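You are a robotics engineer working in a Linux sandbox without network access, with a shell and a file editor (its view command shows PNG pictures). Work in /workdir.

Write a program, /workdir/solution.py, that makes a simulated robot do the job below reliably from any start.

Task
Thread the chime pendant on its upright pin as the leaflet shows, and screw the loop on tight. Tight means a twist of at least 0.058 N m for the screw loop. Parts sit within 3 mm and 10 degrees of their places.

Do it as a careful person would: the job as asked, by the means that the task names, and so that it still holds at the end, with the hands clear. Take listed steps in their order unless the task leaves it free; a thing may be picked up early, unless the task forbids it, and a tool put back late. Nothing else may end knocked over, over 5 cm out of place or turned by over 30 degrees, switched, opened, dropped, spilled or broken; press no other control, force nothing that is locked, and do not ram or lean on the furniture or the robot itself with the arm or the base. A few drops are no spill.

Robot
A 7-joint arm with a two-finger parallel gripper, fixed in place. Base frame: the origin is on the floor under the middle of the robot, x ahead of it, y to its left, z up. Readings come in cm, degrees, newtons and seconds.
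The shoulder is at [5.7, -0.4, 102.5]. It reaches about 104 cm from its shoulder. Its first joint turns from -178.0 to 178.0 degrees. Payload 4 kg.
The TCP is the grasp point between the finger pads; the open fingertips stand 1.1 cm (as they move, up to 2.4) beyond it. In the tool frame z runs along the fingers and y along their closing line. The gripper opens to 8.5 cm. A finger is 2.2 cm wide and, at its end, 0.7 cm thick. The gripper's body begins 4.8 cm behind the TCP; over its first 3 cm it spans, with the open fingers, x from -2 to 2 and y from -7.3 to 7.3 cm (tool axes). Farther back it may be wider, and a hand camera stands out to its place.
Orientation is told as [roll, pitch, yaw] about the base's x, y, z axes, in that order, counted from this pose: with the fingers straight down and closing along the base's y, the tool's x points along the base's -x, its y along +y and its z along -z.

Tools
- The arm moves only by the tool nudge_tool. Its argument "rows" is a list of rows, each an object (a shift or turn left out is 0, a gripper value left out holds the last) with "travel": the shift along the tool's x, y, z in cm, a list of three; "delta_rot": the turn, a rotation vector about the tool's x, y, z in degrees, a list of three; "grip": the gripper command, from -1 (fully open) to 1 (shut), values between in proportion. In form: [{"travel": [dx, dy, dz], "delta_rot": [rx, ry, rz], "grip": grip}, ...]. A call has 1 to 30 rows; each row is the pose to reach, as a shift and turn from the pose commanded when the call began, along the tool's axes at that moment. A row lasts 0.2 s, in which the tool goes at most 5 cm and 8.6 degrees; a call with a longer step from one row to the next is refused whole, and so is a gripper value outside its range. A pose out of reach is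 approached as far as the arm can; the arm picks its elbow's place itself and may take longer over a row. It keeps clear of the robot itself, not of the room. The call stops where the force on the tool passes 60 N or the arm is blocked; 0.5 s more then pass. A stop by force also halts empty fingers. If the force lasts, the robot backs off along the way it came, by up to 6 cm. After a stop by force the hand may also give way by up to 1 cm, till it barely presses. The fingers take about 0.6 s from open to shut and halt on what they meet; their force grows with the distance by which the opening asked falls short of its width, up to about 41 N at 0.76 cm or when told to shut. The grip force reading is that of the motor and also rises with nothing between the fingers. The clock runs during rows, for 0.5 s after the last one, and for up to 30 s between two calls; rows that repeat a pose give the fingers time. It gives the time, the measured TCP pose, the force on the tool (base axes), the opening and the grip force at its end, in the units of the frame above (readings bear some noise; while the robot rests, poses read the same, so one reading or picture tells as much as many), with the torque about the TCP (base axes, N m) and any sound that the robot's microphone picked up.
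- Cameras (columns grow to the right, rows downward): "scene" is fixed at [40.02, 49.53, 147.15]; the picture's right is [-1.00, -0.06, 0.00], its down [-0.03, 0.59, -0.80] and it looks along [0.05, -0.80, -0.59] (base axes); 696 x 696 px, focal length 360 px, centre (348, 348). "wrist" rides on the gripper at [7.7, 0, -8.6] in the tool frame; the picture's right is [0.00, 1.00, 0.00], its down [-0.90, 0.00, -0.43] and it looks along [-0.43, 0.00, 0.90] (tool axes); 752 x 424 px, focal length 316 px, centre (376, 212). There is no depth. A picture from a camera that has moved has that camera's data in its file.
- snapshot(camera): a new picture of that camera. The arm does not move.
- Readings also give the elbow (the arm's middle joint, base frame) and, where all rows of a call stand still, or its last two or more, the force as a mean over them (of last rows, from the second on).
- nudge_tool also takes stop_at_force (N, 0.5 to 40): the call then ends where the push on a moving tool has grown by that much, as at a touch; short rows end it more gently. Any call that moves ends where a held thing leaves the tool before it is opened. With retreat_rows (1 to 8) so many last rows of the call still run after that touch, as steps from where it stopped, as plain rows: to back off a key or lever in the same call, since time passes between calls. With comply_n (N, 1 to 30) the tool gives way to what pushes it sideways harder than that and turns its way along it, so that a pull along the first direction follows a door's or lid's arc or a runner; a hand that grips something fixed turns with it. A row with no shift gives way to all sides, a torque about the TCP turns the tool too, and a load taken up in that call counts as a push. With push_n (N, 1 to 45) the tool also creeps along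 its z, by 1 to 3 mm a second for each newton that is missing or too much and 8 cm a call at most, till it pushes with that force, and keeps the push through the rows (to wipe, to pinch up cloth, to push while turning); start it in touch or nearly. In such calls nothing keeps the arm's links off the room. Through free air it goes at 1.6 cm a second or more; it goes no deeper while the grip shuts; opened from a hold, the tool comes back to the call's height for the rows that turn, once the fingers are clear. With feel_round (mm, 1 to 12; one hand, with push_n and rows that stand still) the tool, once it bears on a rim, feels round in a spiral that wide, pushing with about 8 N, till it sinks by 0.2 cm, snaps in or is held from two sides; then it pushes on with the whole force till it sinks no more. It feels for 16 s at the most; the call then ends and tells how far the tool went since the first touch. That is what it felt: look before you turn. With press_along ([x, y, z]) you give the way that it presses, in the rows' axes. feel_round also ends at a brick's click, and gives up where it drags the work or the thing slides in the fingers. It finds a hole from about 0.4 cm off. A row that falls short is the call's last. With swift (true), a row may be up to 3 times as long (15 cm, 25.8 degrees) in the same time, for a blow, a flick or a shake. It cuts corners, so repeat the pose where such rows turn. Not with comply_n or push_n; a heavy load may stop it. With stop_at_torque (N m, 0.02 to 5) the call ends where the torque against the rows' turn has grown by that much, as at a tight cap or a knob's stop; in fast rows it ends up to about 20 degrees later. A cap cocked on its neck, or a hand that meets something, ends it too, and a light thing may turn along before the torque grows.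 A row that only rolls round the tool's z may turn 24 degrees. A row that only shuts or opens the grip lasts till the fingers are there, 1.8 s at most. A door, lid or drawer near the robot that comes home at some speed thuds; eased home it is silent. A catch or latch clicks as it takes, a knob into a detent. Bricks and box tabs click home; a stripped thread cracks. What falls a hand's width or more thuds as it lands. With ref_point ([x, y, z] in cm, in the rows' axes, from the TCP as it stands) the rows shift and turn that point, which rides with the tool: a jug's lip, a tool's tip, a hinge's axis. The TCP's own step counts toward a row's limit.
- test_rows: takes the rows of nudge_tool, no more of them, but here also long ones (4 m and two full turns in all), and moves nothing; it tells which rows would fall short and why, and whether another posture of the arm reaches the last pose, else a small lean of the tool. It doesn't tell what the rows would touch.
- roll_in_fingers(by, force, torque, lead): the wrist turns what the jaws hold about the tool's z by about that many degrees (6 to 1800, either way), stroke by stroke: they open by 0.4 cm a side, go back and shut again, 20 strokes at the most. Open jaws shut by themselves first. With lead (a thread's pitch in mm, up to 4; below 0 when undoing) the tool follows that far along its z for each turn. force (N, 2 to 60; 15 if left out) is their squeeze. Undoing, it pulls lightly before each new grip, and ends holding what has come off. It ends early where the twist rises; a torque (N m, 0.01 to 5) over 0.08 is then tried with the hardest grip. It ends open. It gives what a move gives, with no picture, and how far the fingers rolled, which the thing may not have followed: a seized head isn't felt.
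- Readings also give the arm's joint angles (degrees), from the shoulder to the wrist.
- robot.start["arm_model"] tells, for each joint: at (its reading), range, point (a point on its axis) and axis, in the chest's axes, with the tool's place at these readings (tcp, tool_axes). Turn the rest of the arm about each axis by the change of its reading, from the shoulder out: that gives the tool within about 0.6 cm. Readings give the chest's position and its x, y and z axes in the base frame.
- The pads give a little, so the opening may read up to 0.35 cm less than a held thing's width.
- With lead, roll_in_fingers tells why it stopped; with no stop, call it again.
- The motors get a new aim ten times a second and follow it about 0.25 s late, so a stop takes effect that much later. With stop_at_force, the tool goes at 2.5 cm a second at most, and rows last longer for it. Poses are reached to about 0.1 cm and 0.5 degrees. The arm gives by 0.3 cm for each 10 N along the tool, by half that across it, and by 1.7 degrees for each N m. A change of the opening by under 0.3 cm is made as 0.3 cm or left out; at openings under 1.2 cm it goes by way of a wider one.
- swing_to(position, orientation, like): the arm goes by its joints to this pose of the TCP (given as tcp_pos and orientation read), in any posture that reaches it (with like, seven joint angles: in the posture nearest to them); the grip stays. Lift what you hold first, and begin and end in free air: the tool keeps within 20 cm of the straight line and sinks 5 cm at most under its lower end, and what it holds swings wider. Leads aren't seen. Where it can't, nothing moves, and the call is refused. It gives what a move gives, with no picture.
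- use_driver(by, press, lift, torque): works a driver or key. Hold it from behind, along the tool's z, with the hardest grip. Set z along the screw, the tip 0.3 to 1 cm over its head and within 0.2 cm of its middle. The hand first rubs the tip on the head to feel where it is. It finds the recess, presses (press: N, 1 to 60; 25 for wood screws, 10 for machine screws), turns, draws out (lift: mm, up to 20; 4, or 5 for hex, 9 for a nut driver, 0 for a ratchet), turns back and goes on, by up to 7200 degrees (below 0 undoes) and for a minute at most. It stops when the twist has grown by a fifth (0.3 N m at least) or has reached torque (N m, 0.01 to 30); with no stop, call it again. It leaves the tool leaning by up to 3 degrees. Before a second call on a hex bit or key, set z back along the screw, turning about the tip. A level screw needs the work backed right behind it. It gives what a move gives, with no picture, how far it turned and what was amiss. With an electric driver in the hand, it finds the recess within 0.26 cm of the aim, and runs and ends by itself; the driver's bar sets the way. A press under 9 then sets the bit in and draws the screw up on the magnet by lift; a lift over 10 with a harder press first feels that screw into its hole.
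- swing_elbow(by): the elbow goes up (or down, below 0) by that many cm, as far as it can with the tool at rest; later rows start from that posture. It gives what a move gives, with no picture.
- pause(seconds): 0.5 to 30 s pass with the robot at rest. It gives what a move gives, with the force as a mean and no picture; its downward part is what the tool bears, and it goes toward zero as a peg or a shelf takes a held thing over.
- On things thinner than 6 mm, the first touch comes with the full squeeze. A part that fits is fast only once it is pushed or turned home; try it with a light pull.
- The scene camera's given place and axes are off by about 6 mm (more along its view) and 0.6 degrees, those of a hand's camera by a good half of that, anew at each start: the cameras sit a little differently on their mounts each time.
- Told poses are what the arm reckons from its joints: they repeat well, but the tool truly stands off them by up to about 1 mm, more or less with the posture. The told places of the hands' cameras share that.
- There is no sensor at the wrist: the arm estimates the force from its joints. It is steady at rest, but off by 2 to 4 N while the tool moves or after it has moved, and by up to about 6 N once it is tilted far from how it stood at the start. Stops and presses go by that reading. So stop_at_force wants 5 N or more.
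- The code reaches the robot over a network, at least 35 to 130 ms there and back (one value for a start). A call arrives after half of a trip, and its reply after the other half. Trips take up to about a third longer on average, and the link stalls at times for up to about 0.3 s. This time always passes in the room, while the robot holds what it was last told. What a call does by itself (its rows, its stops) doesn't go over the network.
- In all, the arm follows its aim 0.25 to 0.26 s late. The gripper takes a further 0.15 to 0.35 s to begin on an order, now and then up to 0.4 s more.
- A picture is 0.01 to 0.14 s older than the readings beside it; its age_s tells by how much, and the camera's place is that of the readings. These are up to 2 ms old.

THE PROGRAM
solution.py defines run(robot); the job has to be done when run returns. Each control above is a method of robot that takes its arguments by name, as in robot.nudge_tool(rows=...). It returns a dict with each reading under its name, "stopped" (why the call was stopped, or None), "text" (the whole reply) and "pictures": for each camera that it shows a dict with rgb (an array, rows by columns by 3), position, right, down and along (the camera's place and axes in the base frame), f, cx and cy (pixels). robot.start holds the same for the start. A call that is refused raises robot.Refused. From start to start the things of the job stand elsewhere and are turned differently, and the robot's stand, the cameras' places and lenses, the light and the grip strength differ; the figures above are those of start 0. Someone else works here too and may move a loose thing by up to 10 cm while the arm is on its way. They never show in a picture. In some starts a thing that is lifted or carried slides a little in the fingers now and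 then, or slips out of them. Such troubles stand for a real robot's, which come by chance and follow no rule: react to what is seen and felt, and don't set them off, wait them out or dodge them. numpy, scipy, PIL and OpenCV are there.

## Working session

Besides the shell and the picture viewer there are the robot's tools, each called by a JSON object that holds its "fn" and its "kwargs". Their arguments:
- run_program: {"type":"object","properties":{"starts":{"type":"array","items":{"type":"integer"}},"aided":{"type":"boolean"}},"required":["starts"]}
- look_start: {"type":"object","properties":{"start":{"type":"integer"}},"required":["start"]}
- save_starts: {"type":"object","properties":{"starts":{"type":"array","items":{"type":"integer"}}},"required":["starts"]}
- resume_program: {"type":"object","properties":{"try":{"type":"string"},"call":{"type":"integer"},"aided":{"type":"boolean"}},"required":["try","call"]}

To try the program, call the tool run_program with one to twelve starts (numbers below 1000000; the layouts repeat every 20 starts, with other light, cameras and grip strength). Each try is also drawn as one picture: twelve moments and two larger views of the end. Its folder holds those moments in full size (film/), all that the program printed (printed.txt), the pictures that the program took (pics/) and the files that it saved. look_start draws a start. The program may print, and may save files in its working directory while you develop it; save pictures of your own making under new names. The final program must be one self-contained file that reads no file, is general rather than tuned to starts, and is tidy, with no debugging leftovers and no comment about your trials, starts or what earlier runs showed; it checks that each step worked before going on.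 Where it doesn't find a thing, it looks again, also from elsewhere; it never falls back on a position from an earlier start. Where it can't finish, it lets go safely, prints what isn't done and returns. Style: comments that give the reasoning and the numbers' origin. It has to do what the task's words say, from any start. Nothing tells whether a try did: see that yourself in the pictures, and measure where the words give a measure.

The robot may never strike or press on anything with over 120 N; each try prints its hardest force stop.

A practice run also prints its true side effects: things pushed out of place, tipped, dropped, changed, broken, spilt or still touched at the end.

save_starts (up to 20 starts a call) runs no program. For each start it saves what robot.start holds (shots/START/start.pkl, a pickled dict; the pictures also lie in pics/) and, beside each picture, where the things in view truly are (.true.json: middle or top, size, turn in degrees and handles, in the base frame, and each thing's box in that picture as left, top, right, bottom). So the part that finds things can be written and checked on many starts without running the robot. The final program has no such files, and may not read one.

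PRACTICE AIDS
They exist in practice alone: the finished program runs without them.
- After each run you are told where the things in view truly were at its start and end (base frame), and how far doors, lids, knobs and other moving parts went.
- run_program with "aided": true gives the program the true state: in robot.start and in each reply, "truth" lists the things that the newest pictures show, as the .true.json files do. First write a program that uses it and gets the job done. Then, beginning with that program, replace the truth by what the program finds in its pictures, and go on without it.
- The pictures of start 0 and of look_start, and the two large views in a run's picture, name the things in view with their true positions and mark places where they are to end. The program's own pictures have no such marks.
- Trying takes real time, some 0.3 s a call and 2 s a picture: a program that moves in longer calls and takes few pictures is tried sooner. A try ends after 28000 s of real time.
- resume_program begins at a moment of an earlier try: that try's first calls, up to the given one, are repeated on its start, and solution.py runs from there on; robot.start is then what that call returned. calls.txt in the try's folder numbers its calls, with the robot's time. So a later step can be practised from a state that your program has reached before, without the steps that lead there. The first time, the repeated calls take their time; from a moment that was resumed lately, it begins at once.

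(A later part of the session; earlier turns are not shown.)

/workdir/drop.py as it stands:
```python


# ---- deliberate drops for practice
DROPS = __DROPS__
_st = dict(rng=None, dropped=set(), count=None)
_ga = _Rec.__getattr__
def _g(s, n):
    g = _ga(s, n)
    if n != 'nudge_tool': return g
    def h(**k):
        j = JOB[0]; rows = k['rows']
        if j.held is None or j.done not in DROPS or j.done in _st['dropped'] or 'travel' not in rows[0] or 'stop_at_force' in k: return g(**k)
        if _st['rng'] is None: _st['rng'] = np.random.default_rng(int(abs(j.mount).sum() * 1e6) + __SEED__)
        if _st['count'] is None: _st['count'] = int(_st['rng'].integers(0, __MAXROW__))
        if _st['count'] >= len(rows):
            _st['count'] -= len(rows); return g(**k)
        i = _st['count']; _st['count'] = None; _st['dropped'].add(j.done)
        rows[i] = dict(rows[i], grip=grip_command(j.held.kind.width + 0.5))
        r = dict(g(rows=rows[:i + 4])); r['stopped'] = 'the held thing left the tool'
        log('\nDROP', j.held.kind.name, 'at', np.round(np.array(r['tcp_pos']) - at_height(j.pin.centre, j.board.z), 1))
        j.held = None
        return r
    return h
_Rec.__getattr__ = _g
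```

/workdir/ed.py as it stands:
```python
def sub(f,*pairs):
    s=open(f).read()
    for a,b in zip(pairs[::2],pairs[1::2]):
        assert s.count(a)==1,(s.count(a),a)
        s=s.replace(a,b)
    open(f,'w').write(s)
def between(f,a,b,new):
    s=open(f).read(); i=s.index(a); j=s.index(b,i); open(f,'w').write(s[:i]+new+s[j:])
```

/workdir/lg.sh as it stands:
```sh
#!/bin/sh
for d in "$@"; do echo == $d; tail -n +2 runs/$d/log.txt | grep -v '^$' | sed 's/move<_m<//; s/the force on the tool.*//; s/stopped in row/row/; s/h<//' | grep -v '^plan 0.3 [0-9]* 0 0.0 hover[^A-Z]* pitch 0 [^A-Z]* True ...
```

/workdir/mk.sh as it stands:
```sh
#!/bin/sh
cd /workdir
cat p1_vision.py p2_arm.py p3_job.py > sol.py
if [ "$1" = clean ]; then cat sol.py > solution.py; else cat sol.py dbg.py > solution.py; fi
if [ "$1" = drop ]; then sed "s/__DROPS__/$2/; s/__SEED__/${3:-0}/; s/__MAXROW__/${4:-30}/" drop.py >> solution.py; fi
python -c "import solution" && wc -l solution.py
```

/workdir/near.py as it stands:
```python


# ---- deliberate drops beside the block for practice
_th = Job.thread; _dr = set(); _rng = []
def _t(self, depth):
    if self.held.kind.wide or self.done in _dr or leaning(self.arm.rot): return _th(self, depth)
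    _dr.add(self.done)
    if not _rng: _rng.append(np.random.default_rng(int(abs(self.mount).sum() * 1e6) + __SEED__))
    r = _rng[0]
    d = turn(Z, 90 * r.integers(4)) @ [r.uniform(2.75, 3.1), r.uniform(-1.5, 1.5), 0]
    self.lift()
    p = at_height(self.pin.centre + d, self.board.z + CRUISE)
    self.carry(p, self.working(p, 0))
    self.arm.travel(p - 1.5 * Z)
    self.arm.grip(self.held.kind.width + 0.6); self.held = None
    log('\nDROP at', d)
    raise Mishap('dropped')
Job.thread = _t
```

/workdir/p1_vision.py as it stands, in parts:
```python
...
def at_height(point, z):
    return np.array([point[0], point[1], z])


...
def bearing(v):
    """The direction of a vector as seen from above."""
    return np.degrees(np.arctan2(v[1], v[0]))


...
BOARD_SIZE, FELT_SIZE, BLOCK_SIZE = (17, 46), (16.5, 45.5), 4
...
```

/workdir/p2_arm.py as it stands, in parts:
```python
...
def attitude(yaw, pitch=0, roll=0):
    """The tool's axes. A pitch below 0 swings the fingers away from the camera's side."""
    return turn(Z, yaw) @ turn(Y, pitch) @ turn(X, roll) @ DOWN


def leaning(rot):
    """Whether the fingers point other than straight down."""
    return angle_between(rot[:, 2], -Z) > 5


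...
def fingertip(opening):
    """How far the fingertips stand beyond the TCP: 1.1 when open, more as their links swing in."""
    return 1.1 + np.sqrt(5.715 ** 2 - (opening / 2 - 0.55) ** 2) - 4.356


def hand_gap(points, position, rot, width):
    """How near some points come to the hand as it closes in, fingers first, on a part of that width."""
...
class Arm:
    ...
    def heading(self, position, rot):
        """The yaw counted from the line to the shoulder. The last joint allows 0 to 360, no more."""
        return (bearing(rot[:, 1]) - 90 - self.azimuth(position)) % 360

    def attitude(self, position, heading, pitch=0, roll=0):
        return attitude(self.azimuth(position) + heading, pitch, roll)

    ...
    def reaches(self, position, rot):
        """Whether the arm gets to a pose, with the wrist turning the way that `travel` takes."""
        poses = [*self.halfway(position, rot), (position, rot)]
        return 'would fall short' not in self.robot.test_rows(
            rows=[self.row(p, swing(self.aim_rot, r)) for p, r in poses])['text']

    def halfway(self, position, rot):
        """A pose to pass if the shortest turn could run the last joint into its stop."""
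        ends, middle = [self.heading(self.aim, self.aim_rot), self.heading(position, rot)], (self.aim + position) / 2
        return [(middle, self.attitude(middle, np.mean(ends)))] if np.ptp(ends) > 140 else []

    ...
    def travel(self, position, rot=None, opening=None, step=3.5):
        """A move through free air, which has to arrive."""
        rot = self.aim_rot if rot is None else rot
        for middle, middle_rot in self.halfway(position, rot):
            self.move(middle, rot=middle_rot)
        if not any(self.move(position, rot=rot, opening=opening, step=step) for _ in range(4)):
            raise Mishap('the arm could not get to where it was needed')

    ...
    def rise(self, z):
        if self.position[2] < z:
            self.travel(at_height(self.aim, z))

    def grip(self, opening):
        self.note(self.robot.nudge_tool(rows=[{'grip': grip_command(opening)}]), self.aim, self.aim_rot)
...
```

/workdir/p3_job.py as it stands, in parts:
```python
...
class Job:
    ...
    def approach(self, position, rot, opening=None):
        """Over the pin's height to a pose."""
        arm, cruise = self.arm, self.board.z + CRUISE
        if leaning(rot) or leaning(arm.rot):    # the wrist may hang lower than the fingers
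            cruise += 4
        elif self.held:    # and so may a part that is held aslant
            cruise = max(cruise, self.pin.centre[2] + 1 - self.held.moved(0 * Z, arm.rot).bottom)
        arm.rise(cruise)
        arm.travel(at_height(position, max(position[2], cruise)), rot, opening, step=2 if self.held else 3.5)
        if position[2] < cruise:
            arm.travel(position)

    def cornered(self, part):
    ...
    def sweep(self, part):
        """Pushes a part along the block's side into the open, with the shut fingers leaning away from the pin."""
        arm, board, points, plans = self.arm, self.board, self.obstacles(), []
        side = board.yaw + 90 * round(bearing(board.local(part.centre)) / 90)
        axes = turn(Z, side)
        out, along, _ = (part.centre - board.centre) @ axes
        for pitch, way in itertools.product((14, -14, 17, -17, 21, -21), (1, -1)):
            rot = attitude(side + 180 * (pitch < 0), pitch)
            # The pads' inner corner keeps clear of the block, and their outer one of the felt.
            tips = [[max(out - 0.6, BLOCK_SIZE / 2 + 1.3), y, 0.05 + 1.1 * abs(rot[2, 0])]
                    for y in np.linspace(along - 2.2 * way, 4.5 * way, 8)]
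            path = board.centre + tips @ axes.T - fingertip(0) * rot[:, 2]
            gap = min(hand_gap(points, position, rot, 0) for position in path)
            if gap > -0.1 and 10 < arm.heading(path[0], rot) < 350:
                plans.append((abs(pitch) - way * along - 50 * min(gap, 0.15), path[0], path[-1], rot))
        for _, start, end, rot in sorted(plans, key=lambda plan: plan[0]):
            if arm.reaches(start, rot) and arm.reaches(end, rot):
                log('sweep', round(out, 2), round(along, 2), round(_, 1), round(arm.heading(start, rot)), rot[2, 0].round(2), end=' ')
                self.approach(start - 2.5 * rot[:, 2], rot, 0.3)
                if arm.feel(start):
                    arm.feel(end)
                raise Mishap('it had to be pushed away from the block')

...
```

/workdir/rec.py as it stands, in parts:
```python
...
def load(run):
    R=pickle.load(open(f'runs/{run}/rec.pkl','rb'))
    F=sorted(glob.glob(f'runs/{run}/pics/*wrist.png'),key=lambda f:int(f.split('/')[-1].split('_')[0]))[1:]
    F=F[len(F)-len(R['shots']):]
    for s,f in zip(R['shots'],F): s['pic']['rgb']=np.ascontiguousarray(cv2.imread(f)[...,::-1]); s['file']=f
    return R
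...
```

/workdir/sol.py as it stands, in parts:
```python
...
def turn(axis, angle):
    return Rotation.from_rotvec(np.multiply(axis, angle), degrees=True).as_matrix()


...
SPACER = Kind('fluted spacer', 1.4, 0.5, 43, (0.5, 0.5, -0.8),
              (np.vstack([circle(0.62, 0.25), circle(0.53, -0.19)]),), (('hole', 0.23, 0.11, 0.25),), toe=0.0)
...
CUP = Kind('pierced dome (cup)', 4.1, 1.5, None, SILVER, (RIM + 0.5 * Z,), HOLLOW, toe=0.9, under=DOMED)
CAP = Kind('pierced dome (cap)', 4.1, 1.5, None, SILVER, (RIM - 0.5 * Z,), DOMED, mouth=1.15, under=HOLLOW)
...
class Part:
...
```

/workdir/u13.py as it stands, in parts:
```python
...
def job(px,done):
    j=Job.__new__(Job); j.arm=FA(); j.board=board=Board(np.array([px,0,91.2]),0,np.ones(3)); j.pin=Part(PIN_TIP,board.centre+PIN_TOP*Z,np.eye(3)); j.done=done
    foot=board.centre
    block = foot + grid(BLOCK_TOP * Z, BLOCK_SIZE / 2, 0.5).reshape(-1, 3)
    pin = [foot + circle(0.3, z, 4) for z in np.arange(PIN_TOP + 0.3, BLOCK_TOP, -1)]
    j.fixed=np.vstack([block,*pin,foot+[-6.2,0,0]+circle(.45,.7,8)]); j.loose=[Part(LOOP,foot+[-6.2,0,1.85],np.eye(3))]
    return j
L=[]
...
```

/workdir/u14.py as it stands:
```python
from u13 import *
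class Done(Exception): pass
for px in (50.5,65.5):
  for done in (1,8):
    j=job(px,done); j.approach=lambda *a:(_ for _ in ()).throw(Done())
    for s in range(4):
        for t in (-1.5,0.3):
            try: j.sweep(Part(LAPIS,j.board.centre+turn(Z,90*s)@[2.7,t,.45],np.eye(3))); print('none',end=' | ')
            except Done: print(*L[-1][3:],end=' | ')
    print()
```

```bash
cd /workdir; cp p1_vision.py p1_v5.py; cp p2_arm.py p2_v5.py; cp p3_job.py p3_v5.py; cat ed.py; cat u13.py; python - <<'E'
from ed import *
sub('p2_arm.py','''    def halfway(self, position, rot):''','''    def eased(self, position, rot):
        """The attitude, made upright if the wrist can't bend so far there; higher up it can lean outward less."""
        return rot if not leaning(rot) or self.reaches(position, rot) else attitude(bearing(rot[:, 1]) - 90)

    def halfway(self, position, rot):''',
'''        if self.position[2] < z:
            self.travel(at_height(self.aim, z))
''','''        if self.position[2] < z:
            above = at_height(self.aim, z)
            self.travel(above, self.eased(above, self.aim_rot))
''')
sub('p3_job.py','''        arm.travel(at_height(position, max(position[2], cruise)), rot, opening, step=2 if self.held else 3.5)
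        if position[2] < cruise:
            arm.travel(position)
''','''        above, low = at_height(position, max(position[2], cruise)), position[2] < cruise
        arm.travel(above, arm.eased(above, rot) if low else rot, opening, step=2 if self.held else 3.5)
        if low:
            arm.travel(position, rot)
''')
between('p3_job.py','''        for pitch, way in itertools.product((14, -14''','''        for _, start, end, rot in sorted''','''        for pitch, roll, flip, way in itertools.product((0, 7, 10, 14, 17, 21), (0, 33, -33), (1, -1), (1, -1)):
            rot = attitude(side + 90 - 90 * flip, flip * pitch, roll)
            # The pads' inner corner keeps clear of the block, and their lowest one of the felt.
            tips = [[max(out - 0.6, BLOCK_SIZE / 2 + 1.3), y, 0.05 + np.abs(rot[2, :2]) @ [1.1, 0.7]]
                    for y in np.linspace(along - 2.2 * way, 4.5 * way, 8)]
            path = board.centre + tips @ axes.T - fingertip(0) * rot[:, 2]
            gap = min(hand_gap(points, position, rot, 0) for position in path)
            if gap > -0.1 and 10 < arm.heading(path[0], rot) < 350:
                plans.append((pitch + abs(roll) / 3 - way * along - 50 * min(gap, 0.15), path[0], path[-1], rot))
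''')
E
sed -n 255,285p p3_job.py; python - <<'E'
import json,glob
for s in range(20):
    t=json.load(open(glob.glob(f'/workdir/shots/{s}/pics/*scene*.true.json')[0]))
    t=t if isinstance(t,list) else t.get('things',t)
    print(s,[ (x.get('middle') or x.get('top')) for x in t if 'board' in x['name']],end=' ')
E
```

```text
def sub(f,*pairs):
    s=open(f).read()
    for a,b in zip(pairs[::2],pairs[1::2]):
        assert s.count(a)==1,(s.count(a),a)
        s=s.replace(a,b)
    open(f,'w').write(s)
def between(f,a,b,new):
    s=open(f).read(); i=s.index(a); j=s.index(b,i); open(f,'w').write(s[:i]+new+s[j:])
import sys,pickle
import sol
from sol import *
np.set_printoptions(suppress=True,linewidth=220,precision=2)
class FA(Arm):
    def __init__(s): s.shoulder=np.array([6,0,102.5])
    def reaches(s,p,r): return length(p-WRIST*r[:,2]-s.shoulder)<ARM_LENGTH
def job(px,done):
    j=Job.__new__(Job); j.arm=FA(); j.board=board=Board(np.array([px,0,91.2]),0,np.ones(3)); j.pin=Part(PIN_TIP,board.centre+PIN_TOP*Z,np.eye(3)); j.done=done
    foot=board.centre
    block = foot + grid(BLOCK_TOP * Z, BLOCK_SIZE / 2, 0.5).reshape(-1, 3)
    pin = [foot + circle(0.3, z, 4) for z in np.arange(PIN_TOP + 0.3, BLOCK_TOP, -1)]
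    j.fixed=np.vstack([block,*pin,foot+[-6.2,0,0]+circle(.45,.7,8)]); j.loose=[Part(LOOP,foot+[-6.2,0,1.85],np.eye(3))]
    return j
L=[]
sol.log=lambda *a,**k:L.append(a)
if __name__=='__main__':
  for kind,done,lying in eval(sys.argv[1]):
    j=job(float(sys.argv[2]),done); print(kind.name,done,lying)
    for x in np.arange(6.3,-5,-.9):
        row=''
        for y in np.arange(0,6.4,.9):
            p=j.board.centre+[x,y,0]; m=max(abs(x),abs(y)); r=kind.width/2
            if 2<m and length(np.maximum(np.abs([x,y])-2,0))<r-.02 or m<2 and np.hypot(x,y)<r+.6 or np.hypot(x+6.2,y)<r+.65: row+='      .     '; continue
            p[2]=j.board.ground(p)+(kind.width if lying else kind.height)/2
            try: j.plan_grip(Part(kind,p,turn(Z,30)@turn(Y,90*lying))); a=L[-1]; row+=f'{a[1]:5.1f}{a[3]:4d}{a[5]*10:2.0f} '
            except Failure: row+='    XXXX    '
        print(f'{x:5.1f}',row)
        """Whether a small part lies too close beside the block to be gripped."""
        along, out = np.sort(np.abs(self.board.local(part.centre)[:2])) - BLOCK_SIZE / 2
        return not part.kind.wide and along < 1 and 0.3 < out < part.kind.width / 2 + 0.6 + self.misses % 2

    def sweep(self, part):
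        """Pushes a part along the block's side into the open, with the shut fingers leaning away from the pin."""
        arm, board, points, plans = self.arm, self.board, self.obstacles(), []
        side = board.yaw + 90 * round(bearing(board.local(part.centre)) / 90)
        axes = turn(Z, side)
        out, along, _ = (part.centre - board.centre) @ axes
        for pitch, roll, flip, way in itertools.product((0, 7, 10, 14, 17, 21), (0, 33, -33), (1, -1), (1, -1)):
            rot = attitude(side + 90 - 90 * flip, flip * pitch, roll)
            # The pads' inner corner keeps clear of the block, and their lowest one of the felt.
            tips = [[max(out - 0.6, BLOCK_SIZE / 2 + 1.3), y, 0.05 + np.abs(rot[2, :2]) @ [1.1, 0.7]]
                    for y in np.linspace(along - 2.2 * way, 4.5 * way, 8)]
            path = board.centre + tips @ axes.T - fingertip(0) * rot[:, 2]
            gap = min(hand_gap(points, position, rot, 0) for position in path)
            if gap > -0.1 and 10 < arm.heading(path[0], rot) < 350:
                plans.append((pitch + abs(roll) / 3 - way * along - 50 * min(gap, 0.15), path[0], path[-1], rot))
        for _, start, end, rot in sorted(plans, key=lambda plan: plan[0]):
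            if arm.reaches(start, rot) and arm.reaches(end, rot):
                log('sweep', round(out, 2), round(along, 2), round(_, 1), round(arm.heading(start, rot)), rot[2, 0].round(2), end=' ')
                self.approach(start - 2.5 * rot[:, 2], rot, 0.3)
                if arm.feel(start):
                    arm.feel(end)
                raise Mishap('it had to be pushed away from the block')

    def pick(self, part):
        """Grips a part, after a last look at it from just above."""
        arm, kind = self.arm, part.kind
        if self.cornered(part):
0 [] 1 [] 2 [] 3 [] 4 [None] 5 [None] 6 [None] 7 [None] 8 [None] 9 [None] 10 [None] 11 [None] 12 [None] 13 [None] 14 [None] 15 [None] 16 [None] 17 [] 18 [None] 19 [] 
```

```bash
cd /workdir; sed -i "s/rot\[2, 0\].round(2), end=' ')/rot[2, :2].round(2), np.sign((end - start) @ axes[:, 1]), end=' ')/" p3_job.py; ./mk.sh; python u14.py; grep -h "^board" runs/0[12]*/log.txt | cut -c1-50 | head -0; for d in runs/0[12]*; do echo -n "$(basename $d | sed 's/.*start//') "; grep -h "^board" $d/log.txt | head -1 | sed 's/.*centre=array(\[//; s/\]).*//'; done | sort -n | uniq -w3 | tr '\n' ';'
```

```text
1406 solution.py
2.0 181 [ 0.   -0.54] -1.0 | 6.2 182 [-0.24  0.  ] 1.0 | 2.0 86 [0.   0.54] -1.0 | 6.2 265 [-0.24  0.  ] 1.0 | 2.0 179 [0.   0.54] -1.0 | 13.5 177 [0.29 0.  ] 1.0 | 2.0 274 [0.   0.54] -1.0 | 6.2 95 [-0.24  0.  ] 1.0 | 
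8.0 179 [-0.29  0.  ] -1.0 | 9.2 182 [-0.29  0.  ] 1.0 | 8.0 265 [-0.29  0.  ] -1.0 | 9.2 265 [-0.29  0.  ] 1.0 | 12.3 181 [0.29 0.  ] -1.0 | 13.5 177 [0.29 0.  ] 1.0 | 8.0 95 [-0.29  0.  ] -1.0 | 9.2 95 [-0.29  0.  ] 1.0 | 
2.0 181 [ 0.   -0.54] -1.0 | 10.2 185 [-0.12  0.54] 1.0 | 5.0 266 [-0.24  0.  ] -1.0 | 6.2 266 [-0.24  0.  ] 1.0 | 2.0 179 [0.   0.54] -1.0 | 13.5 178 [0.29 0.  ] 1.0 | 2.0 273 [0.   0.54] -1.0 | 6.2 94 [-0.24  0.  ] 1.0 | 
none | none | 8.0 266 [-0.29  0.  ] -1.0 | 9.2 266 [-0.29  0.  ] 1.0 | 12.3 181 [0.29 0.  ] -1.0 | 13.5 178 [0.29 0.  ] 1.0 | 8.0 94 [-0.29  0.  ] -1.0 | 9.2 94 [-0.29  0.  ] 1.0 | 
0 0 0 1 13 3 4 6 8 0 1 2 3 5 7 0 1 10 11 2 3 4 5 6 7 8 9 3 8 1 2 4 5 12 55.48, -5.1 , 90.9 ;0 15  61.07, -10.06,  90.93;3 65.36,  5.05, 91.19;5 55.64,  5.32, 90.91;6 55.69, -5.31, 90.94;7  50.41, -10.08,  90.94;9  60.85, -10.8 ,  90.9 ;12 55.36, -5.06, 91.22;14 50.57, -5.1 , 90.94;15 16  50.93, -10.35,  91.22;16  50.35, -10.  ,  91.2 ;17 50.37, -5.01, 91.17;23 65.4 ,  4.91, 91.24;28 50.31, -5.16, 91.08;30 50.48,  5.04, 91.21;35  60.44, -10.12,  91.19;41 55.4 ,  0.01, 91.21;42 60.18,  0.2 , 91.17;43 65.16,  5.24, 91.32;44 50.43,  4.99, 91.23;45 55.41,  5.05, 91.19;46 55.53, -5.04, 91.2 ;47  50.43, -10.06,  91.22;48 50.67, -4.98, 91.19;49  60.43, -10.01,  91.23;grep: runs/010_start0/log.txt: No such file or directory
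grep: runs/011_start0/log.txt: No such file or directory
grep: runs/012_start0/log.txt: No such file or directory
grep: runs/013_start1/log.txt: No such file or directory
grep: runs/013_start13/log.txt: No such file or directory
grep: runs/013_start3/log.txt: No such file or directory
grep: runs/013_start4/log.txt: No such file or directory
grep: runs/013_start6/log.txt: No such file or directory
grep: runs/013_start8/log.txt: No such file or directory
grep: runs/014_start0/log.txt: No such file or directory
grep: runs/014_start1/log.txt: No such file or directory
grep: runs/014_start2/log.txt: No such file or directory
grep: runs/014_start3/log.txt: No such file or directory
grep: runs/014_start5/log.txt: No such file or directory
grep: runs/014_start7/log.txt: No such file or directory
grep: runs/015_start0/log.txt: No such file or directory
grep: runs/015_start1/log.txt: No such file or directory
grep: runs/015_start10/log.txt: No such file or directory
grep: runs/015_start11/log.txt: No such file or directory
grep: runs/015_start2/log.txt: No such file or directory
grep: runs/015_start3/log.txt: No such file or directory
grep: runs/015_start4/log.txt: No such file or directory
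grep: runs/015_start5/log.txt: No such file or directory
grep: runs/015_start6/log.txt: No such file or directory
grep: runs/015_start7/log.txt: No such file or directory
grep: runs/015_start8/log.txt: No such file or directory
grep: runs/015_start9/log.txt: No such file or directory
grep: runs/016_start3/log.txt: No such file or directory
grep: runs/016_start8/log.txt: No such file or directory
grep: runs/017_start1/log.txt: No such file or directory
grep: runs/017_start2/log.txt: No such file or directory
grep: runs/017_start4/log.txt: No such file or directory
grep: runs/017_start5/log.txt: No such file or directory
grep: runs/019_start0/log.txt: No such file or directory
grep: runs/021_start15/log.txt: No such file or directory
```

```bash
cd /workdir; sed -i 's/90 \* r.integers(4)/90 * r.choice([0, 0, 1, 2, 3])/' near.py; ./mk.sh; sed 's/__SEED__/1/' near.py >> solution.py
```

```text
1406 solution.py
```

{"fn": "run_program", "kwargs": {"starts": [46,47,49], "aided": true}}

```text
start 46: the program ran to its end; ended at 287 s after 173 calls; force stops 0; side effects: none; picture: runs/029_start46/film.png
truly, at the start (base frame, cm): carnelian bead middle [50.0, 3.0, 92.3], turned -90.0 degrees; fluted spacer middle [50.0, -13.0, 92.1], turned -90.0 degrees; pierced dome middle [59.5, 5.0, 92.6], turned -90.0 degrees; chime ball middle [50.0, 13.5, 92.6], turned -90.0 degrees; gilt band middle [59.5, 13.5, 92.3], turned -90.0 degrees; pierced dome middle [59.5, -15.0, 92.6], turned -90.0 degrees; fluted spacer middle [50.0, -18.2, 92.1], turned -90.0 degrees; lapis bead middle [50.0, 8.2, 92.3], turned -90.0 degrees; fluted spacer middle [50.0, -23.5, 92.1], turned -90.0 degrees; screw loop middle [49.3, -5.0, 93.0], turned -90.0 degrees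; pendant pin middle [55.5, -5.0, 96.8], turned -90.0 degrees; bead board middle [55.5, -5.0, 91.4], turned -90.0 degrees; pendant leaflet middle [74.5, -4.2, 102.0], turned -90.0 degrees
truly, at the end (base frame, cm): carnelian bead middle [55.5, -5.1, 93.6], turned 26.0 degrees; fluted spacer middle [58.4, -6.0, 91.4], turned -6.0 degrees; pierced dome middle [59.5, 5.0, 92.6], turned -90.0 degrees; chime ball middle [50.0, 13.5, 92.6], turned -90.0 degrees; gilt band middle [59.5, 13.5, 92.3], turned -90.0 degrees; pierced dome middle [59.5, -15.0, 92.6], turned -90.0 degrees; fluted spacer middle [50.0, -18.2, 92.1], turned -90.0 degrees; turquoise bead middle [55.9, -23.5, 92.4], turned -90.0 degrees; fluted spacer middle [50.0, -23.5, 92.1], turned -90.0 degrees; carnelian bead middle [61.7, -23.5, 92.3], turned -90.0 degrees; screw loop middle [49.3, -5.0, 93.0], turned -90.0 degrees; pendant pin middle [55.5, -5.0, 96.8], turned -90.0 degrees; bead board middle [55.5, -5.0, 91.4], turned -90.0 degrees; pendant leaflet middle [74.5, -4.2, 102.0], turned -90.0 degrees; medium doming die middle [76.0, 22.0, 92.6], turned -90.0 degrees; silver ring middle [74.3, -36.3, 90.6], turned -90.0 degrees
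truly, parts that move: chain-nose pliers handle turns from 0 (shut) to 28 (open) degrees: 0 at the start, 0 to 0 on the way, 0 at the end
Step 1, carnelian bead: dropped.
Step 1, carnelian bead: it had to be pushed away from the block.
Step 2, fluted spacer: dropped.
Stopped: the fluted spacer lies where the fingers can not take it. Not done: fluted spacer, pierced dome (cup), chime ball, gilt band, pierced dome (cap), fluted spacer, turquoise bead, lapis bead, fluted spacer, carnelian bead, screw loop

start 47: the program ran to its end; ended at 2297 s after 1409 calls; force stops 0; side effects: none; picture: runs/029_start47/film.png
truly, at the start (base frame, cm): carnelian bead middle [45.0, -2.0, 92.3], turned -90.0 degrees; fluted spacer middle [45.0, -18.0, 92.1], turned -90.0 degrees; pierced dome middle [54.5, 0.0, 92.6], turned -90.0 degrees; chime ball middle [45.0, 8.5, 92.6], turned -90.0 degrees; gilt band middle [54.5, 8.5, 92.3], turned -90.0 degrees; pierced dome middle [54.5, -20.0, 92.6], turned -90.0 degrees; fluted spacer middle [45.0, -23.2, 92.1], turned -90.0 degrees; turquoise bead middle [50.9, -28.5, 92.4], turned -90.0 degrees; lapis bead middle [45.0, 3.2, 92.3], turned -90.0 degrees; fluted spacer middle [45.0, -28.5, 92.1], turned -90.0 degrees; carnelian bead middle [56.7, -28.5, 92.3], turned -90.0 degrees; screw loop middle [44.3, -10.0, 93.0], turned -90.0 degrees; pendant pin middle [50.5, -10.0, 96.8], turned -90.0 degrees; bead board middle [50.5, -10.0, 91.4], turned -90.0 degrees
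truly, at the end (base frame, cm): fluted spacer middle [50.5, -10.1, 94.3], turned 169.0 degrees; pierced dome middle [50.5, -10.0, 95.3], turned 113.0 degrees; chime ball middle [50.5, -10.0, 95.7], turned -127.0 degrees; gilt band middle [50.5, -10.1, 96.2], turned -42.0 degrees; pierced dome middle [50.5, -10.1, 97.0], turned -9.0 degrees; fluted spacer middle [50.5, -10.1, 98.0], turned 54.0 degrees; turquoise bead middle [50.5, -10.1, 98.8], turned -161.0 degrees; lapis bead middle [50.5, -10.0, 99.7], turned 18.0 degrees; fluted spacer middle [59.8, -9.2, 90.2], turned -18.0 degrees; screw loop middle [44.3, -10.0, 93.0], turned -90.0 degrees; pendant pin middle [50.5, -10.0, 96.8], turned -90.0 degrees; pendant leaflet middle [69.5, -9.2, 102.0], turned -90.0 degrees; bead board middle [50.5, -10.0, 91.4], turned -90.0 degrees; medium doming die middle [71.0, 17.0, 92.6], turned -90.0 degrees; chain-nose pliers handle middle [88.6, -4.5, 90.4], turned to 0.0 degrees (shut 0.0, open 28.0); blued steel bar middle [88.6, 0.8, 90.7], turned 89.0 degrees
truly, parts that move: chain-nose pliers handle turns from 0 (shut) to 28 (open) degrees: 0 at the start, 0 to 0 on the way, 0 at the end
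Step 1, carnelian bead: dropped.
Step 1, carnelian bead: it had to be pushed away from the block.
Step 2, fluted spacer: dropped.
Step 2, fluted spacer: it had to be pushed away from the block.
Step 2, fluted spacer: it had to be pushed away from the block.
Step 3, pierced dome (cup): it slipped out of the fingers.
Step 3, pierced dome (cup): it has to be set down for a better grip.
Step 3, pierced dome (cup): it slipped out of the fingers.
Step 4, chime ball: dropped.
Step 4, chime ball: it slipped out of the fingers.
Step 4, chime ball: it had to be pushed away from the block.
Step 4, chime ball: it has to be set down for a better grip.
Step 7, fluted spacer: dropped.
Step 7, fluted spacer: it had to be pushed away from the block.
Step 7, fluted spacer: it had to be pushed away from the block.
Step 7, fluted spacer: it had to be pushed away from the block.
Step 7, fluted spacer: it had to be pushed away from the block.
Step 8, turquoise bead: dropped.
Step 8, turquoise bead: it had to be pushed away from the block.
Step 8, turquoise bead: it moved in the fingers.
Step 9, lapis bead: dropped.
Step 9, lapis bead: it had to be pushed away from the block.
Step 10, fluted spacer: dropped.
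Stopped: the fluted spacer lies where the fingers can not take it. Not done: fluted spacer, carnelian bead, screw loop

start 49: the program ran to its end; ended at 428 s after 293 calls; force stops 0; side effects: none; picture: runs/029_start49/film.png
truly, at the start (base frame, cm): carnelian bead middle [55.0, -2.0, 92.3], turned -90.0 degrees; fluted spacer middle [55.0, -18.0, 92.1], turned -90.0 degrees; pierced dome middle [64.5, 0.0, 92.6], turned -90.0 degrees; chime ball middle [55.0, 8.5, 92.6], turned -90.0 degrees; gilt band middle [64.5, 8.5, 92.3], turned -90.0 degrees; pierced dome middle [64.5, -20.0, 92.6], turned -90.0 degrees; fluted spacer middle [55.0, -23.2, 92.1], turned -90.0 degrees; turquoise bead middle [60.9, -28.5, 92.4], turned -90.0 degrees; fluted spacer middle [55.0, -28.5, 92.1], turned -90.0 degrees; carnelian bead middle [66.7, -28.5, 92.3], turned -90.0 degrees; screw loop middle [54.3, -10.0, 93.0], turned -90.0 degrees; pendant pin middle [60.5, -10.0, 96.8], turned -90.0 degrees; bead board middle [60.5, -10.0, 91.4], turned -90.0 degrees
truly, at the end (base frame, cm): carnelian bead middle [60.3, -10.0, 93.6], turned 0.0 degrees; fluted spacer middle [63.0, 0.1, 91.4], turned -89.0 degrees; pierced dome middle [64.4, 0.0, 92.6], turned -92.0 degrees; chime ball middle [55.0, 8.5, 92.6], turned -90.0 degrees; gilt band middle [64.5, 8.4, 92.3], turned -90.0 degrees; pierced dome middle [64.5, -20.1, 92.6], turned -90.0 degrees; fluted spacer middle [54.8, -23.2, 92.1], turned -90.0 degrees; turquoise bead middle [60.6, -28.5, 92.4], turned -90.0 degrees; lapis bead middle [54.9, 3.2, 92.3], turned -90.0 degrees; fluted spacer middle [54.7, -28.5, 92.1], turned -90.0 degrees; carnelian bead middle [66.4, -28.6, 92.3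], turned -90.0 degrees; screw loop middle [54.2, -10.0, 93.0], turned -90.0 degrees; pendant pin middle [60.3, -10.0, 96.8], turned -90.0 degrees; bead board middle [60.4, -10.0, 91.4], turned -90.0 degrees; pendant leaflet middle [79.5, -9.2, 102.0], turned -90.0 degrees; parts dish middle [80.5, -43.0, 90.9], turned -90.0 degrees
Step 1, carnelian bead: dropped.
Step 1, carnelian bead: it had to be pushed away from the block.
Step 2, fluted spacer: dropped.
Step 2, fluted spacer: it has to be set down for a better grip.
Stopped: a fluted spacer was not found. Not done: fluted spacer, pierced dome (cup), chime ball, gilt band, pierced dome (cap), fluted spacer, turquoise bead, lapis bead, fluted spacer, carnelian bead, screw loop
```

```bash
cd /workdir; ./lg.sh 029_start46 029_start49 | grep -v '^seat'; ./lg.sh 029_start47 | grep -v '^seat' | grep -v short | cut -c1-170 | grep -E 'DROP|found|sweep|MISHAP|stop'
```

```text
== 029_start46
plan 0.3 20 0 0.0 0.0 hover rnelian bead [ 0. -0.] 1.74 grip [ 0.05 -0.02  2.15] 1.41 1.28 16 
DROP at [-2.79 -0.41  0.  ]
MISHAP 38 dropped
found carnelian bead [52.64 -5.41 91.66] 0 [0. 0. 1.] 1.65
sweep 2.89 0.38 12.5 190 [ 0.12 -0.54] 1.0   stop 73 feel<sweep<pick<add [51.94, -4.76, 94.26] [2.4, 1.4, -0.6] 0.2 row 8: 
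  stop 75 feel<sweep<pick<add [51.89, -4.44, 94.11] [1.5, -0.6, -0.4] 0.2 row 4: 
  stop 78 feel<sweep<pick<add [52.07, -5.22, 94.07] [0.1, -0.1, 1.7] 0.2 row 4: 
  stop 80 feel<sweep<pick<add [52.02, -5.37, 94.02] [2.9, -1.2, -1.7] 0.2 row 4: 
MISHAP 82 it had to be pushed away from the block
found carnelian bead [ 52.78 -11.99  91.66] 0 [0. 0. 1.] 1.68
plan 0.3 14 0 0.0 0.0 hover rnelian bead [-0.01  0.02] 1.69 grip [ 0.   -0.03  2.07] 1.3 1.28 20 slide -0.02 pitch 0 tip [ 0.02 -0.06  0.  ] 1.27 slide -0.02 slide -0.04 seat [ 0.    0.   -0.18] 0 1.63 True
plan 0.3 16 0 0.0 0.0 hover luted spacer [-0.05  0.  ] 1.78 grip [0.01 0.   2.19] 1.59 1.4 19 
DROP at [ 3. -1.  0.]
MISHAP 145 dropped
found fluted spacer [58.41 -5.93 91.46] 0 [0. 0. 1.] 1.67
== 029_start49
plan 0.3 20 0 0.0 0.0 hover rnelian bead [-0.04  0.01] 1.78 grip [0.02 0.04 2.11] 1.37 1.28 15 
DROP at [ 0.06 -2.91  0.  ]
MISHAP 38 dropped
  short 48 [ 58.5  -7.1 120.5] [ 58.46  -7.11 120.02] [-0.3, 0.1, 124.8] [-7.3, 36.3, 2.7, 26.0, -2.0, 117.4, -46.7]
found carnelian bead [ 62.43 -13.04  91.69] 0 [0. 0. 1.] 1.62
sweep 3.05 1.97 11.5 285 [0.36 0.  ] 1.0 
MISHAP 78 it had to be pushed away from the block
  short 82 [ 64.9 -15.5 120.5] [ 60.26 -13.61 114.99] [0.9, 21.1, -90.1] [-29.1, 47.1, -23.1, 21.1, -4.7, 117.8, 100.0]
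found carnelian bead [ 66.31 -12.52  91.69] 0 [0. 0. 1.] 1.73
plan 0.3 290 0 0.0 0.0 hover rnelian bead [-0.02 -0.02] 1.81 grip [-0.05  0.06  2.11] 1.29 1.28 20 slide 0.00 pitch 0 tip [-0.01 -0.06  0.  ] 1.09 slide 0.00 slide -0.04 seat [0.   0.   0.11] 0 1.6 True
plan 0.3 20 0 0.0 0.0 hover luted spacer [-0.04 -0.  ] 1.82 grip [-0.04 -0.03  2.22] 1.6 1.4 18 
DROP at [-1.35  2.78  0.  ]
MISHAP 141 dropped
found fluted spacer [ 62.22 -20.04  91.94] 89 [1.   0.06 0.02] 0.96
  short 202 [ 60.3 -26.  119.8] [ 55.49 -23.46 119.27] [-0.9, -0.9, 16.2] [-27.5, 39.4, -9.5, 22.2, 7.0, 117.4, -140.3]
  short 208 [ 60.2 -10.  119.8] [ 59.07 -10.32 119.74] [-0.1, -1.1, 14.3] [-11.7, 38.0, -1.4, 23.5, 0.5, 117.5, -154.9]
  short 216 [ 60.4   4.8 119.8] [ 59.98   4.86 119.89] [-1.1, -1.3, 69.4] [2.5, 38.1, -9.1, 23.3, 5.7, 117.1, -117.6]
  short 220 [ 60.6 -22.2 119.8] [ 57.39 -19.97 119.39] [-3.0, -0.8, 107.2] [-23.8, 39.6, -4.7, 21.2, 0.6, 117.4, -52.3]
plan 0.09 20 -8 -0.75 0.18 hover luted spacer [0.08 0.02] 0.81 grip [-0.95 -0.    2.13] 0.56 1.0 41 
MISHAP 231 it has to be set down for a better grip
  short 232 [ 61.2 -20.   95.1] [ 61.26 -19.98  93.94] [0.3, -7.3, 0.2] [-14.9, 37.7, 12.3, 73.5, -12.1, 63.4, -150.7]
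  stop 233 travel<lift<put_down<recover<add [61.28, -20.08, 96.43] [0.3, -0.7, -0.3] 0.0 row 4: the held thing left the tool; the commande
  short 274 [ 60.3 -26.  119.8] [ 56.19 -23.34 118.25] [-0.5, -0.3, 23.7] [-24.7, 40.3, 1.2, 21.9, -0.7, 117.2, -131.0]
  short 288 [ 60.4   4.8 119.8] [ 59.82   4.99 119.61] [-0.2, -1.2, 66.0] [4.3, 38.1, -1.4, 23.5, -0.1, 117.6, -119.4]
  short 292 [ 60.6 -22.2 119.8] [ 56.8  -20.31 119.91] [-2.4, 0.2, 110.2] [-21.5, 38.7, 5.7, 21.7, -5.8, 117.8, -46.7]
DROP at [1.39 3.02 0.  ]
MISHAP 38 dropped
found carnelian bead [51.91 -7.1  91.68] 0 [0. 0. 1.] 1.58
sweep 2.98 -1.48 5.0 278 [-0.24  0.  ] -1.0 
MISHAP 74 it had to be pushed away from the block
found carnelian bead [56.35 -7.31 91.68] 0 [0. 0. 1.] 1.7
DROP at [-0.11 -2.86  0.  ]
MISHAP 137 dropped
found fluted spacer [ 50.41 -13.02  91.48] 0 [0. 0. 1.] 1.76
sweep 2.94 -0.01 10.5 282 [0.12 0.54] -1.0 
MISHAP 177 it had to be pushed away from the block
found fluted spacer [ 48.12 -12.94  91.48] 0 [0. 0. 1.] 1.76
sweep 2.87 -2.3 1.2 287 [0.   0.54] -1.0 
MISHAP 207 it had to be pushed away from the block
found fluted spacer [ 45.3  -12.94  91.48] 0 [0. 0. 1.] 1.79
plan 0.3 20 0 0.0 0.0 hover d dome (cup) [-0.01  0.03] 1.69 grip [-0.01 -0.02  2.42] 1.34 4.07 17 slide 0.00 pitch 0 tip [0.01 0.01 0.  ] 1.22   stop 268 travel<settle<th
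MISHAP 268 it slipped out of the fingers
found pierced dome (cup) [54.55 -9.87 91.98] 0 [0. 0. 1.] 1.66
MISHAP 308 it has to be set down for a better grip
found pierced dome (cup) [50.37  2.78 91.98] 0 [0. 0. 1.] 1.37
plan 0.3 20 0 0.0 0.0 hover d dome (cup) [-0.01  0.02] 1.7 grip [-0.01 -0.03  2.42] 1.24 4.07 17   stop 346 travel<rise<approaccarry<thread<_t<add [50.55, -3.09, 106.57] 
MISHAP 346 it slipped out of the fingers
found pierced dome (cup) [51.04 -3.88 91.98] 0 [0. 0. 1.] 1.86
DROP at [ 3.06 -0.87  0.  ]
MISHAP 406 dropped
found chime ball [ 53.61 -10.92  91.93] 0 [0. 0. 1.] 1.37
sweep 3.19 -0.84 12.7 10 [0.36 0.  ] -1.0   stop 442 feel<sweep<pick<add [54.65, -9.55, 94.1] [-1.8, 0.8, 3.4] 0.35 row 4: 
  stop 444 feel<sweep<pick<add [54.56, -9.67, 93.85] [-2.0, -1.6, 0.6] 0.2 row 3: the held thing left the tool; the commande
MISHAP 444 it slipped out of the fingers
found chime ball [ 53.51 -11.71  91.93] 0 [0. 0. 1.] 1.49
sweep 3.09 -1.63 11.9 11 [0.36 0.  ] -1.0   stop 475 feel<sweep<pick<add [54.62, -10.79, 94.26] [-0.5, -0.4, 1.0] 0.24 row 6: 
  stop 477 feel<sweep<pick<add [54.69, -11.85, 94.24] [-1.0, 1.1, 4.8] 0.24 row 6: 
  stop 479 feel<sweep<pick<add [54.67, -12.04, 94.36] [-1.2, -0.7, 3.1] 0.24 row 4: 
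  stop 481 feel<sweep<pick<add [54.71, -12.16, 94.32] [-2.3, 0.2, 2.6] 0.24 row 4: 
MISHAP 481 it had to be pushed away from the block
found chime ball [ 53.28 -13.52  92.03] 23 [0.17 0.36 0.92] 1.41
MISHAP 529 it has to be set down for a better grip
found chime ball [50.11  2.8  92.03] 86 [0.68 0.73 0.07] 1.4
DROP at [2.86 1.26 0.  ]
MISHAP 681 dropped
found fluted spacer [53.35 -8.75 91.48] 0 [0. 0. 1.] 1.1
found fluted spacer [53.35 -8.74 91.48] 0 [0. 0. 1.] 1.27
sweep 2.92 1.35 12.2 13 [0.36 0.  ] 1.0 
MISHAP 772 it had to be pushed away from the block
found fluted spacer [53.24 -8.39 91.48] 0 [0. 0. 1.] 1.05
found fluted spacer [53.22 -8.39 91.48] 0 [0. 0. 1.] 1.06
found fluted spacer [56.6   8.45 91.48] 0 [0. 0. 1.] 0.96
found fluted spacer [53.23 -8.38 91.48] 0 [0. 0. 1.] 1.08
sweep 2.8 1.71 11.8 12 [0.36 0.  ] 1.0 
MISHAP 889 it had to be pushed away from the block
found fluted spacer [53.24 -8.37 91.48] 0 [0. 0. 1.] 1.02
found fluted spacer [53.22 -8.38 91.48] 0 [0. 0. 1.] 1.07
found fluted spacer [56.55  8.48 91.48] 0 [0. 0. 1.] 0.97
found fluted spacer [53.2  -8.37 91.48] 0 [0. 0. 1.] 1.08
sweep 2.77 1.71 11.8 12 [0.36 0.  ] 1.0 
MISHAP 1002 it had to be pushed away from the block
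found fluted spacer [53.21 -8.34 91.48] 0 [0. 0. 1.] 1.0
found fluted spacer [53.2  -8.35 91.48] 0 [0. 0. 1.] 1.16
sweep 2.78 1.73 11.8 12 [0.36 0.  ] 1.0 
MISHAP 1068 it had to be pushed away from the block
found fluted spacer [56.24 -2.61 91.48] 0 [0. 0. 1.] 1.78
DROP at [ 1.38 -3.08  0.  ]
MISHAP 1129 dropped
found turquoise bead [ 51.89 -13.23  91.73] 0 [0. 0. 1.] 1.36
sweep 3.15 1.47 11.9 288 [0.29 0.  ] 1.0 
MISHAP 1168 it had to be pushed away from the block
found turquoise bead [ 56.47 -12.94  91.73] 0 [0. 0. 1.] 1.71
MISHAP 1210 it moved in the fingers
found turquoise bead [50.44  2.85 91.73] 0 [0. 0. 1.] 1.75
DROP at [ 1.1  -2.94  0.  ]
MISHAP 1268 dropped
found lapis bead [ 51.55 -13.04  91.68] 0 [0. 0. 1.] 1.39
sweep 2.96 1.14 12.2 288 [0.29 0.  ] 1.0 
MISHAP 1307 it had to be pushed away from the block
found lapis bead [ 56.26 -12.59  91.68] 0 [0. 0. 1.] 1.66
DROP at [2.83 0.42 0.  ]
MISHAP 1369 dropped
found fluted spacer [59.79 -9.2  90.28] 0 [0. 0. 1.] 1.6
```

```bash
cd /workdir; python - <<'E'
import pickle,numpy as np
r=pickle.load(open('runs/029_start46/rec.pkl','rb'))
c=r['calls']
for i,(n,w,k,rep) in enumerate(c):
    if i>155:
        print(i+1,n,w[:40],rep.get('tcp_pos'),rep.get('orientation'),rep.get('joint angles'), rep['text'][:600] if n=='test_rows' else '')
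print(len(c))
E
tail -5 runs/029_start46/calls.txt | cut -c1-200
```

```text
157 nudge_tool move<_m<overview<check_board<next_part<a [41.02, -0.01, 120.54] [0.0, -5.0, 17.9] [3.6, 2.3, 5.7, 75.1, -2.0, 97.9, -160.3] 
158 snapshot picture<overview<check_board<next_part<a None None None 
159 nudge_tool move<_m<tour<look<close_up<search<next_p [60.95, -4.77, 106.38] [0.1, 0.0, 23.4] [-2.9, 34.3, 4.8, 55.6, -2.7, 90.3, -149.8] 
160 snapshot picture<tour<look<close_up<search<next_p None None None 
161 nudge_tool move<_m<tour<look<close_up<search<next_p [54.36, -3.81, 106.39] [-18.0, -11.7, 58.4] [-7.9, 9.8, -2.0, 96.4, -2.4, 52.7, -116.4] 
162 snapshot picture<tour<look<close_up<search<next_p None None None 
163 nudge_tool move<_m<tour<look<close_up<search<next_p [58.65, -10.83, 106.39] [18.3, -18.0, 23.5] [-25.8, 32.1, 0.5, 64.9, -25.6, 86.5, -125.0] 
164 snapshot picture<tour<look<close_up<search<next_p None None None 
165 nudge_tool move<_m<tour<look<close_up<search<next_p [53.84, -4.9, 106.41] [-15.1, 0.1, 113.4] [-21.5, 15.2, -13.3, 87.9, -5.0, 64.6, -55.9] 
166 snapshot picture<tour<look<close_up<search<next_p None None None 
167 nudge_tool move<_m<tour<look<close_up<search<next_p [55.76, -6.07, 106.44] [-0.2, 0.1, -176.2] [-21.4, 28.8, -25.2, 67.7, 11.6, 85.9, 2.0] 
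168 snapshot picture<tour<look<close_up<search<next_p None None None 
169 nudge_tool move<_m<tour<look<close_up<search<next_p [57.28, -8.32, 106.34] [-0.1, 0.1, -116.2] [-28.8, 34.1, -38.7, 63.1, 20.4, 89.2, 58.7] 
170 snapshot picture<tour<look<close_up<search<next_p None None None 
171 nudge_tool move<_m<tour<look<close_up<search<next_p [58.22, -5.47, 106.41] [-0.3, -12.0, -56.4] [-27.5, 32.5, -50.1, 71.4, 36.1, 84.1, 103.4] 
172 snapshot picture<tour<look<close_up<search<next_p None None None 
173 nudge_tool move<_m<travel<withdraw<release<recover [57.68, -4.8, 110.33] [-0.3, -12.0, -56.5] [-26.0, 30.9, -50.2, 66.0, 35.0, 90.0, 105.1] 
173
169 277.5 s nudge_tool
170 277.5 s snapshot
171 280.3 s nudge_tool
172 280.4 s snapshot
173 286.6 s nudge_tool
```

```bash
cd /workdir; python - <<'E'
from ed import *
between('p3_job.py','''        for pitch, roll, flip, way in''','''            path = board.centre + tips''','''        for pitch, roll, spin, way in itertools.product((0, 7, 10, 14, 17, 21), (0, 33, -33), (0, 180, 12, -12), (1, -1)):
            rot = attitude(side, pitch, roll) @ turn(Z, spin)
            # The pads' inner corner keeps clear of the block, and their lowest one of the felt.
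            tips = [[max(out - 0.6, BLOCK_SIZE / 2 + 1.3 + 0.1 * bool(spin % 180)), y, 0.05 + np.abs(rot[2, :2]) @ [1.1, 0.7]]
                    for y in np.linspace(along - 2.2 * way, 4.5 * way, 8)]
''')
sub('p3_job.py','''plans.append((pitch + abs(roll) / 3 - way''','''plans.append((pitch + abs(roll) / 3 + bool(spin % 180) - way''')
E
./mk.sh; python u14.py
```

```text
1406 solution.py
2.0 181 [ 0.   -0.54] -1.0 | 6.2 182 [-0.24 -0.  ] 1.0 | 2.0 86 [0.   0.54] -1.0 | 6.2 265 [-0.24 -0.  ] 1.0 | 2.0 179 [0.   0.54] -1.0 | 13.5 177 [0.29 0.  ] 1.0 | 2.0 274 [0.   0.54] -1.0 | 6.2 95 [-0.24 -0.  ] 1.0 | 
8.0 179 [-0.29 -0.  ] -1.0 | 9.2 182 [-0.29 -0.  ] 1.0 | 8.0 265 [-0.29 -0.  ] -1.0 | 9.2 265 [-0.29 -0.  ] 1.0 | 12.3 181 [0.29 0.  ] -1.0 | 13.5 177 [0.29 0.  ] 1.0 | 8.0 95 [-0.29 -0.  ] -1.0 | 9.2 95 [-0.29 -0.  ] 1.0 | 
2.0 181 [ 0.   -0.54] -1.0 | 10.2 185 [-0.12  0.54] 1.0 | 5.0 266 [-0.24 -0.  ] -1.0 | 6.2 266 [-0.24 -0.  ] 1.0 | 2.0 179 [0.   0.54] -1.0 | 13.5 178 [0.29 0.  ] 1.0 | 2.0 273 [0.   0.54] -1.0 | 6.2 94 [-0.24 -0.  ] 1.0 | 
none | none | 8.0 266 [-0.29 -0.  ] -1.0 | 9.2 266 [-0.29 -0.  ] 1.0 | 12.3 181 [0.29 0.  ] -1.0 | 13.5 178 [0.29 0.  ] 1.0 | 8.0 94 [-0.29 -0.  ] -1.0 | 9.2 94 [-0.29 -0.  ] 1.0 | 
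```

```bash
cd /workdir; python - <<'E'
from ed import *
sub('p3_job.py','''BLOCK_SIZE / 2 + 1.3 + 0.1 * bool(spin % 180))''','''BLOCK_SIZE / 2 + 1.35)''',
'''        for pitch, roll, spin, way in itertools.product((0, 7, 10, 14, 17, 21), (0, 33, -33), (0, 180, 12, -12), (1, -1)):
''','''        # The wrist passes the pin's tip with a pitch of 14 or a roll of 33; a small spin frees the last joint.
        for pitch, roll, spin, way in itertools.product((0, 7, 14, 17, 21), (0, 33, -33), (0, 180, 12, -12), (1, -1)):
''')
E
./mk.sh; cat > u15.py <<'E'
from u13 import *
class Done(Exception): pass
for px,py in ((55.5,-5),(60.5,0),(65.5,5)):
  for done in (1,8):
    j=job(px,done); j.board.centre[1]=py; j.pin.centre[1]=py; j.fixed[:,1]+=py; j.loose[0].centre[1]=py; c=j.board.centre
    j.approach=lambda *a:(_ for _ in ()).throw(Done())
    if done<3: j.loose+=[Part(CUP,c+[4,10,1.45],np.eye(3)),Part(CAP,c+[4,-10,1.45],np.eye(3))]
    y,z=np.mgrid[-8:8:.7,-1.2:22:.7].reshape(2,-1); j.fixed=np.vstack([j.fixed,c+np.c_[12+0.55*z,y,z]])
    for s in range(4):
        for t in (-1,0.3):
            try: j.sweep(Part(SPACER,j.board.centre+turn(Z,90*s)@[2.9,t,.25],np.eye(3))); print('none',end=' | ')
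            except Done: print(*L[-1][4:6],end=' | ')
    print()
E
python u15.py
```

```text
1407 solution.py
16 [0.29 0.06] | 19 [0.29 0.06] | 271 [-0.24 -0.  ] | 271 [-0.24 -0.  ] | 186 [0.   0.54] | 184 [0.29 0.  ] | 280 [0.   0.54] | 101 [-0.24 -0.  ] | 
184 [-0.24 -0.  ] | 187 [-0.24 -0.  ] | 271 [-0.24 -0.  ] | 271 [-0.24 -0.  ] | 188 [0.29 0.  ] | 184 [0.29 0.  ] | 100 [-0.24 -0.  ] | 101 [-0.24 -0.  ] | 
347 [ 0.29 -0.06] | 13 [0.29 0.06] | 266 [-0.24 -0.  ] | 266 [-0.24 -0.  ] | 180 [0.   0.54] | 178 [0.29 0.  ] | 274 [0.   0.54] | 94 [-0.24 -0.  ] | 
179 [-0.24 -0.  ] | 182 [-0.24 -0.  ] | 266 [-0.24 -0.  ] | 266 [-0.24 -0.  ] | 181 [0.29 0.  ] | 178 [0.29 0.  ] | 94 [-0.24 -0.  ] | 94 [-0.24 -0.  ] | 
none | none | 261 [-0.24 -0.  ] | 262 [-0.24 -0.  ] | 175 [0.   0.54] | 173 [0.29 0.  ] | 268 [0.   0.54] | 89 [-0.24 -0.  ] | 
none | none | 261 [-0.24 -0.  ] | 262 [-0.24 -0.  ] | 176 [0.29 0.  ] | 173 [0.29 0.  ] | 89 [-0.24 -0.  ] | 89 [-0.24 -0.  ] | 
```

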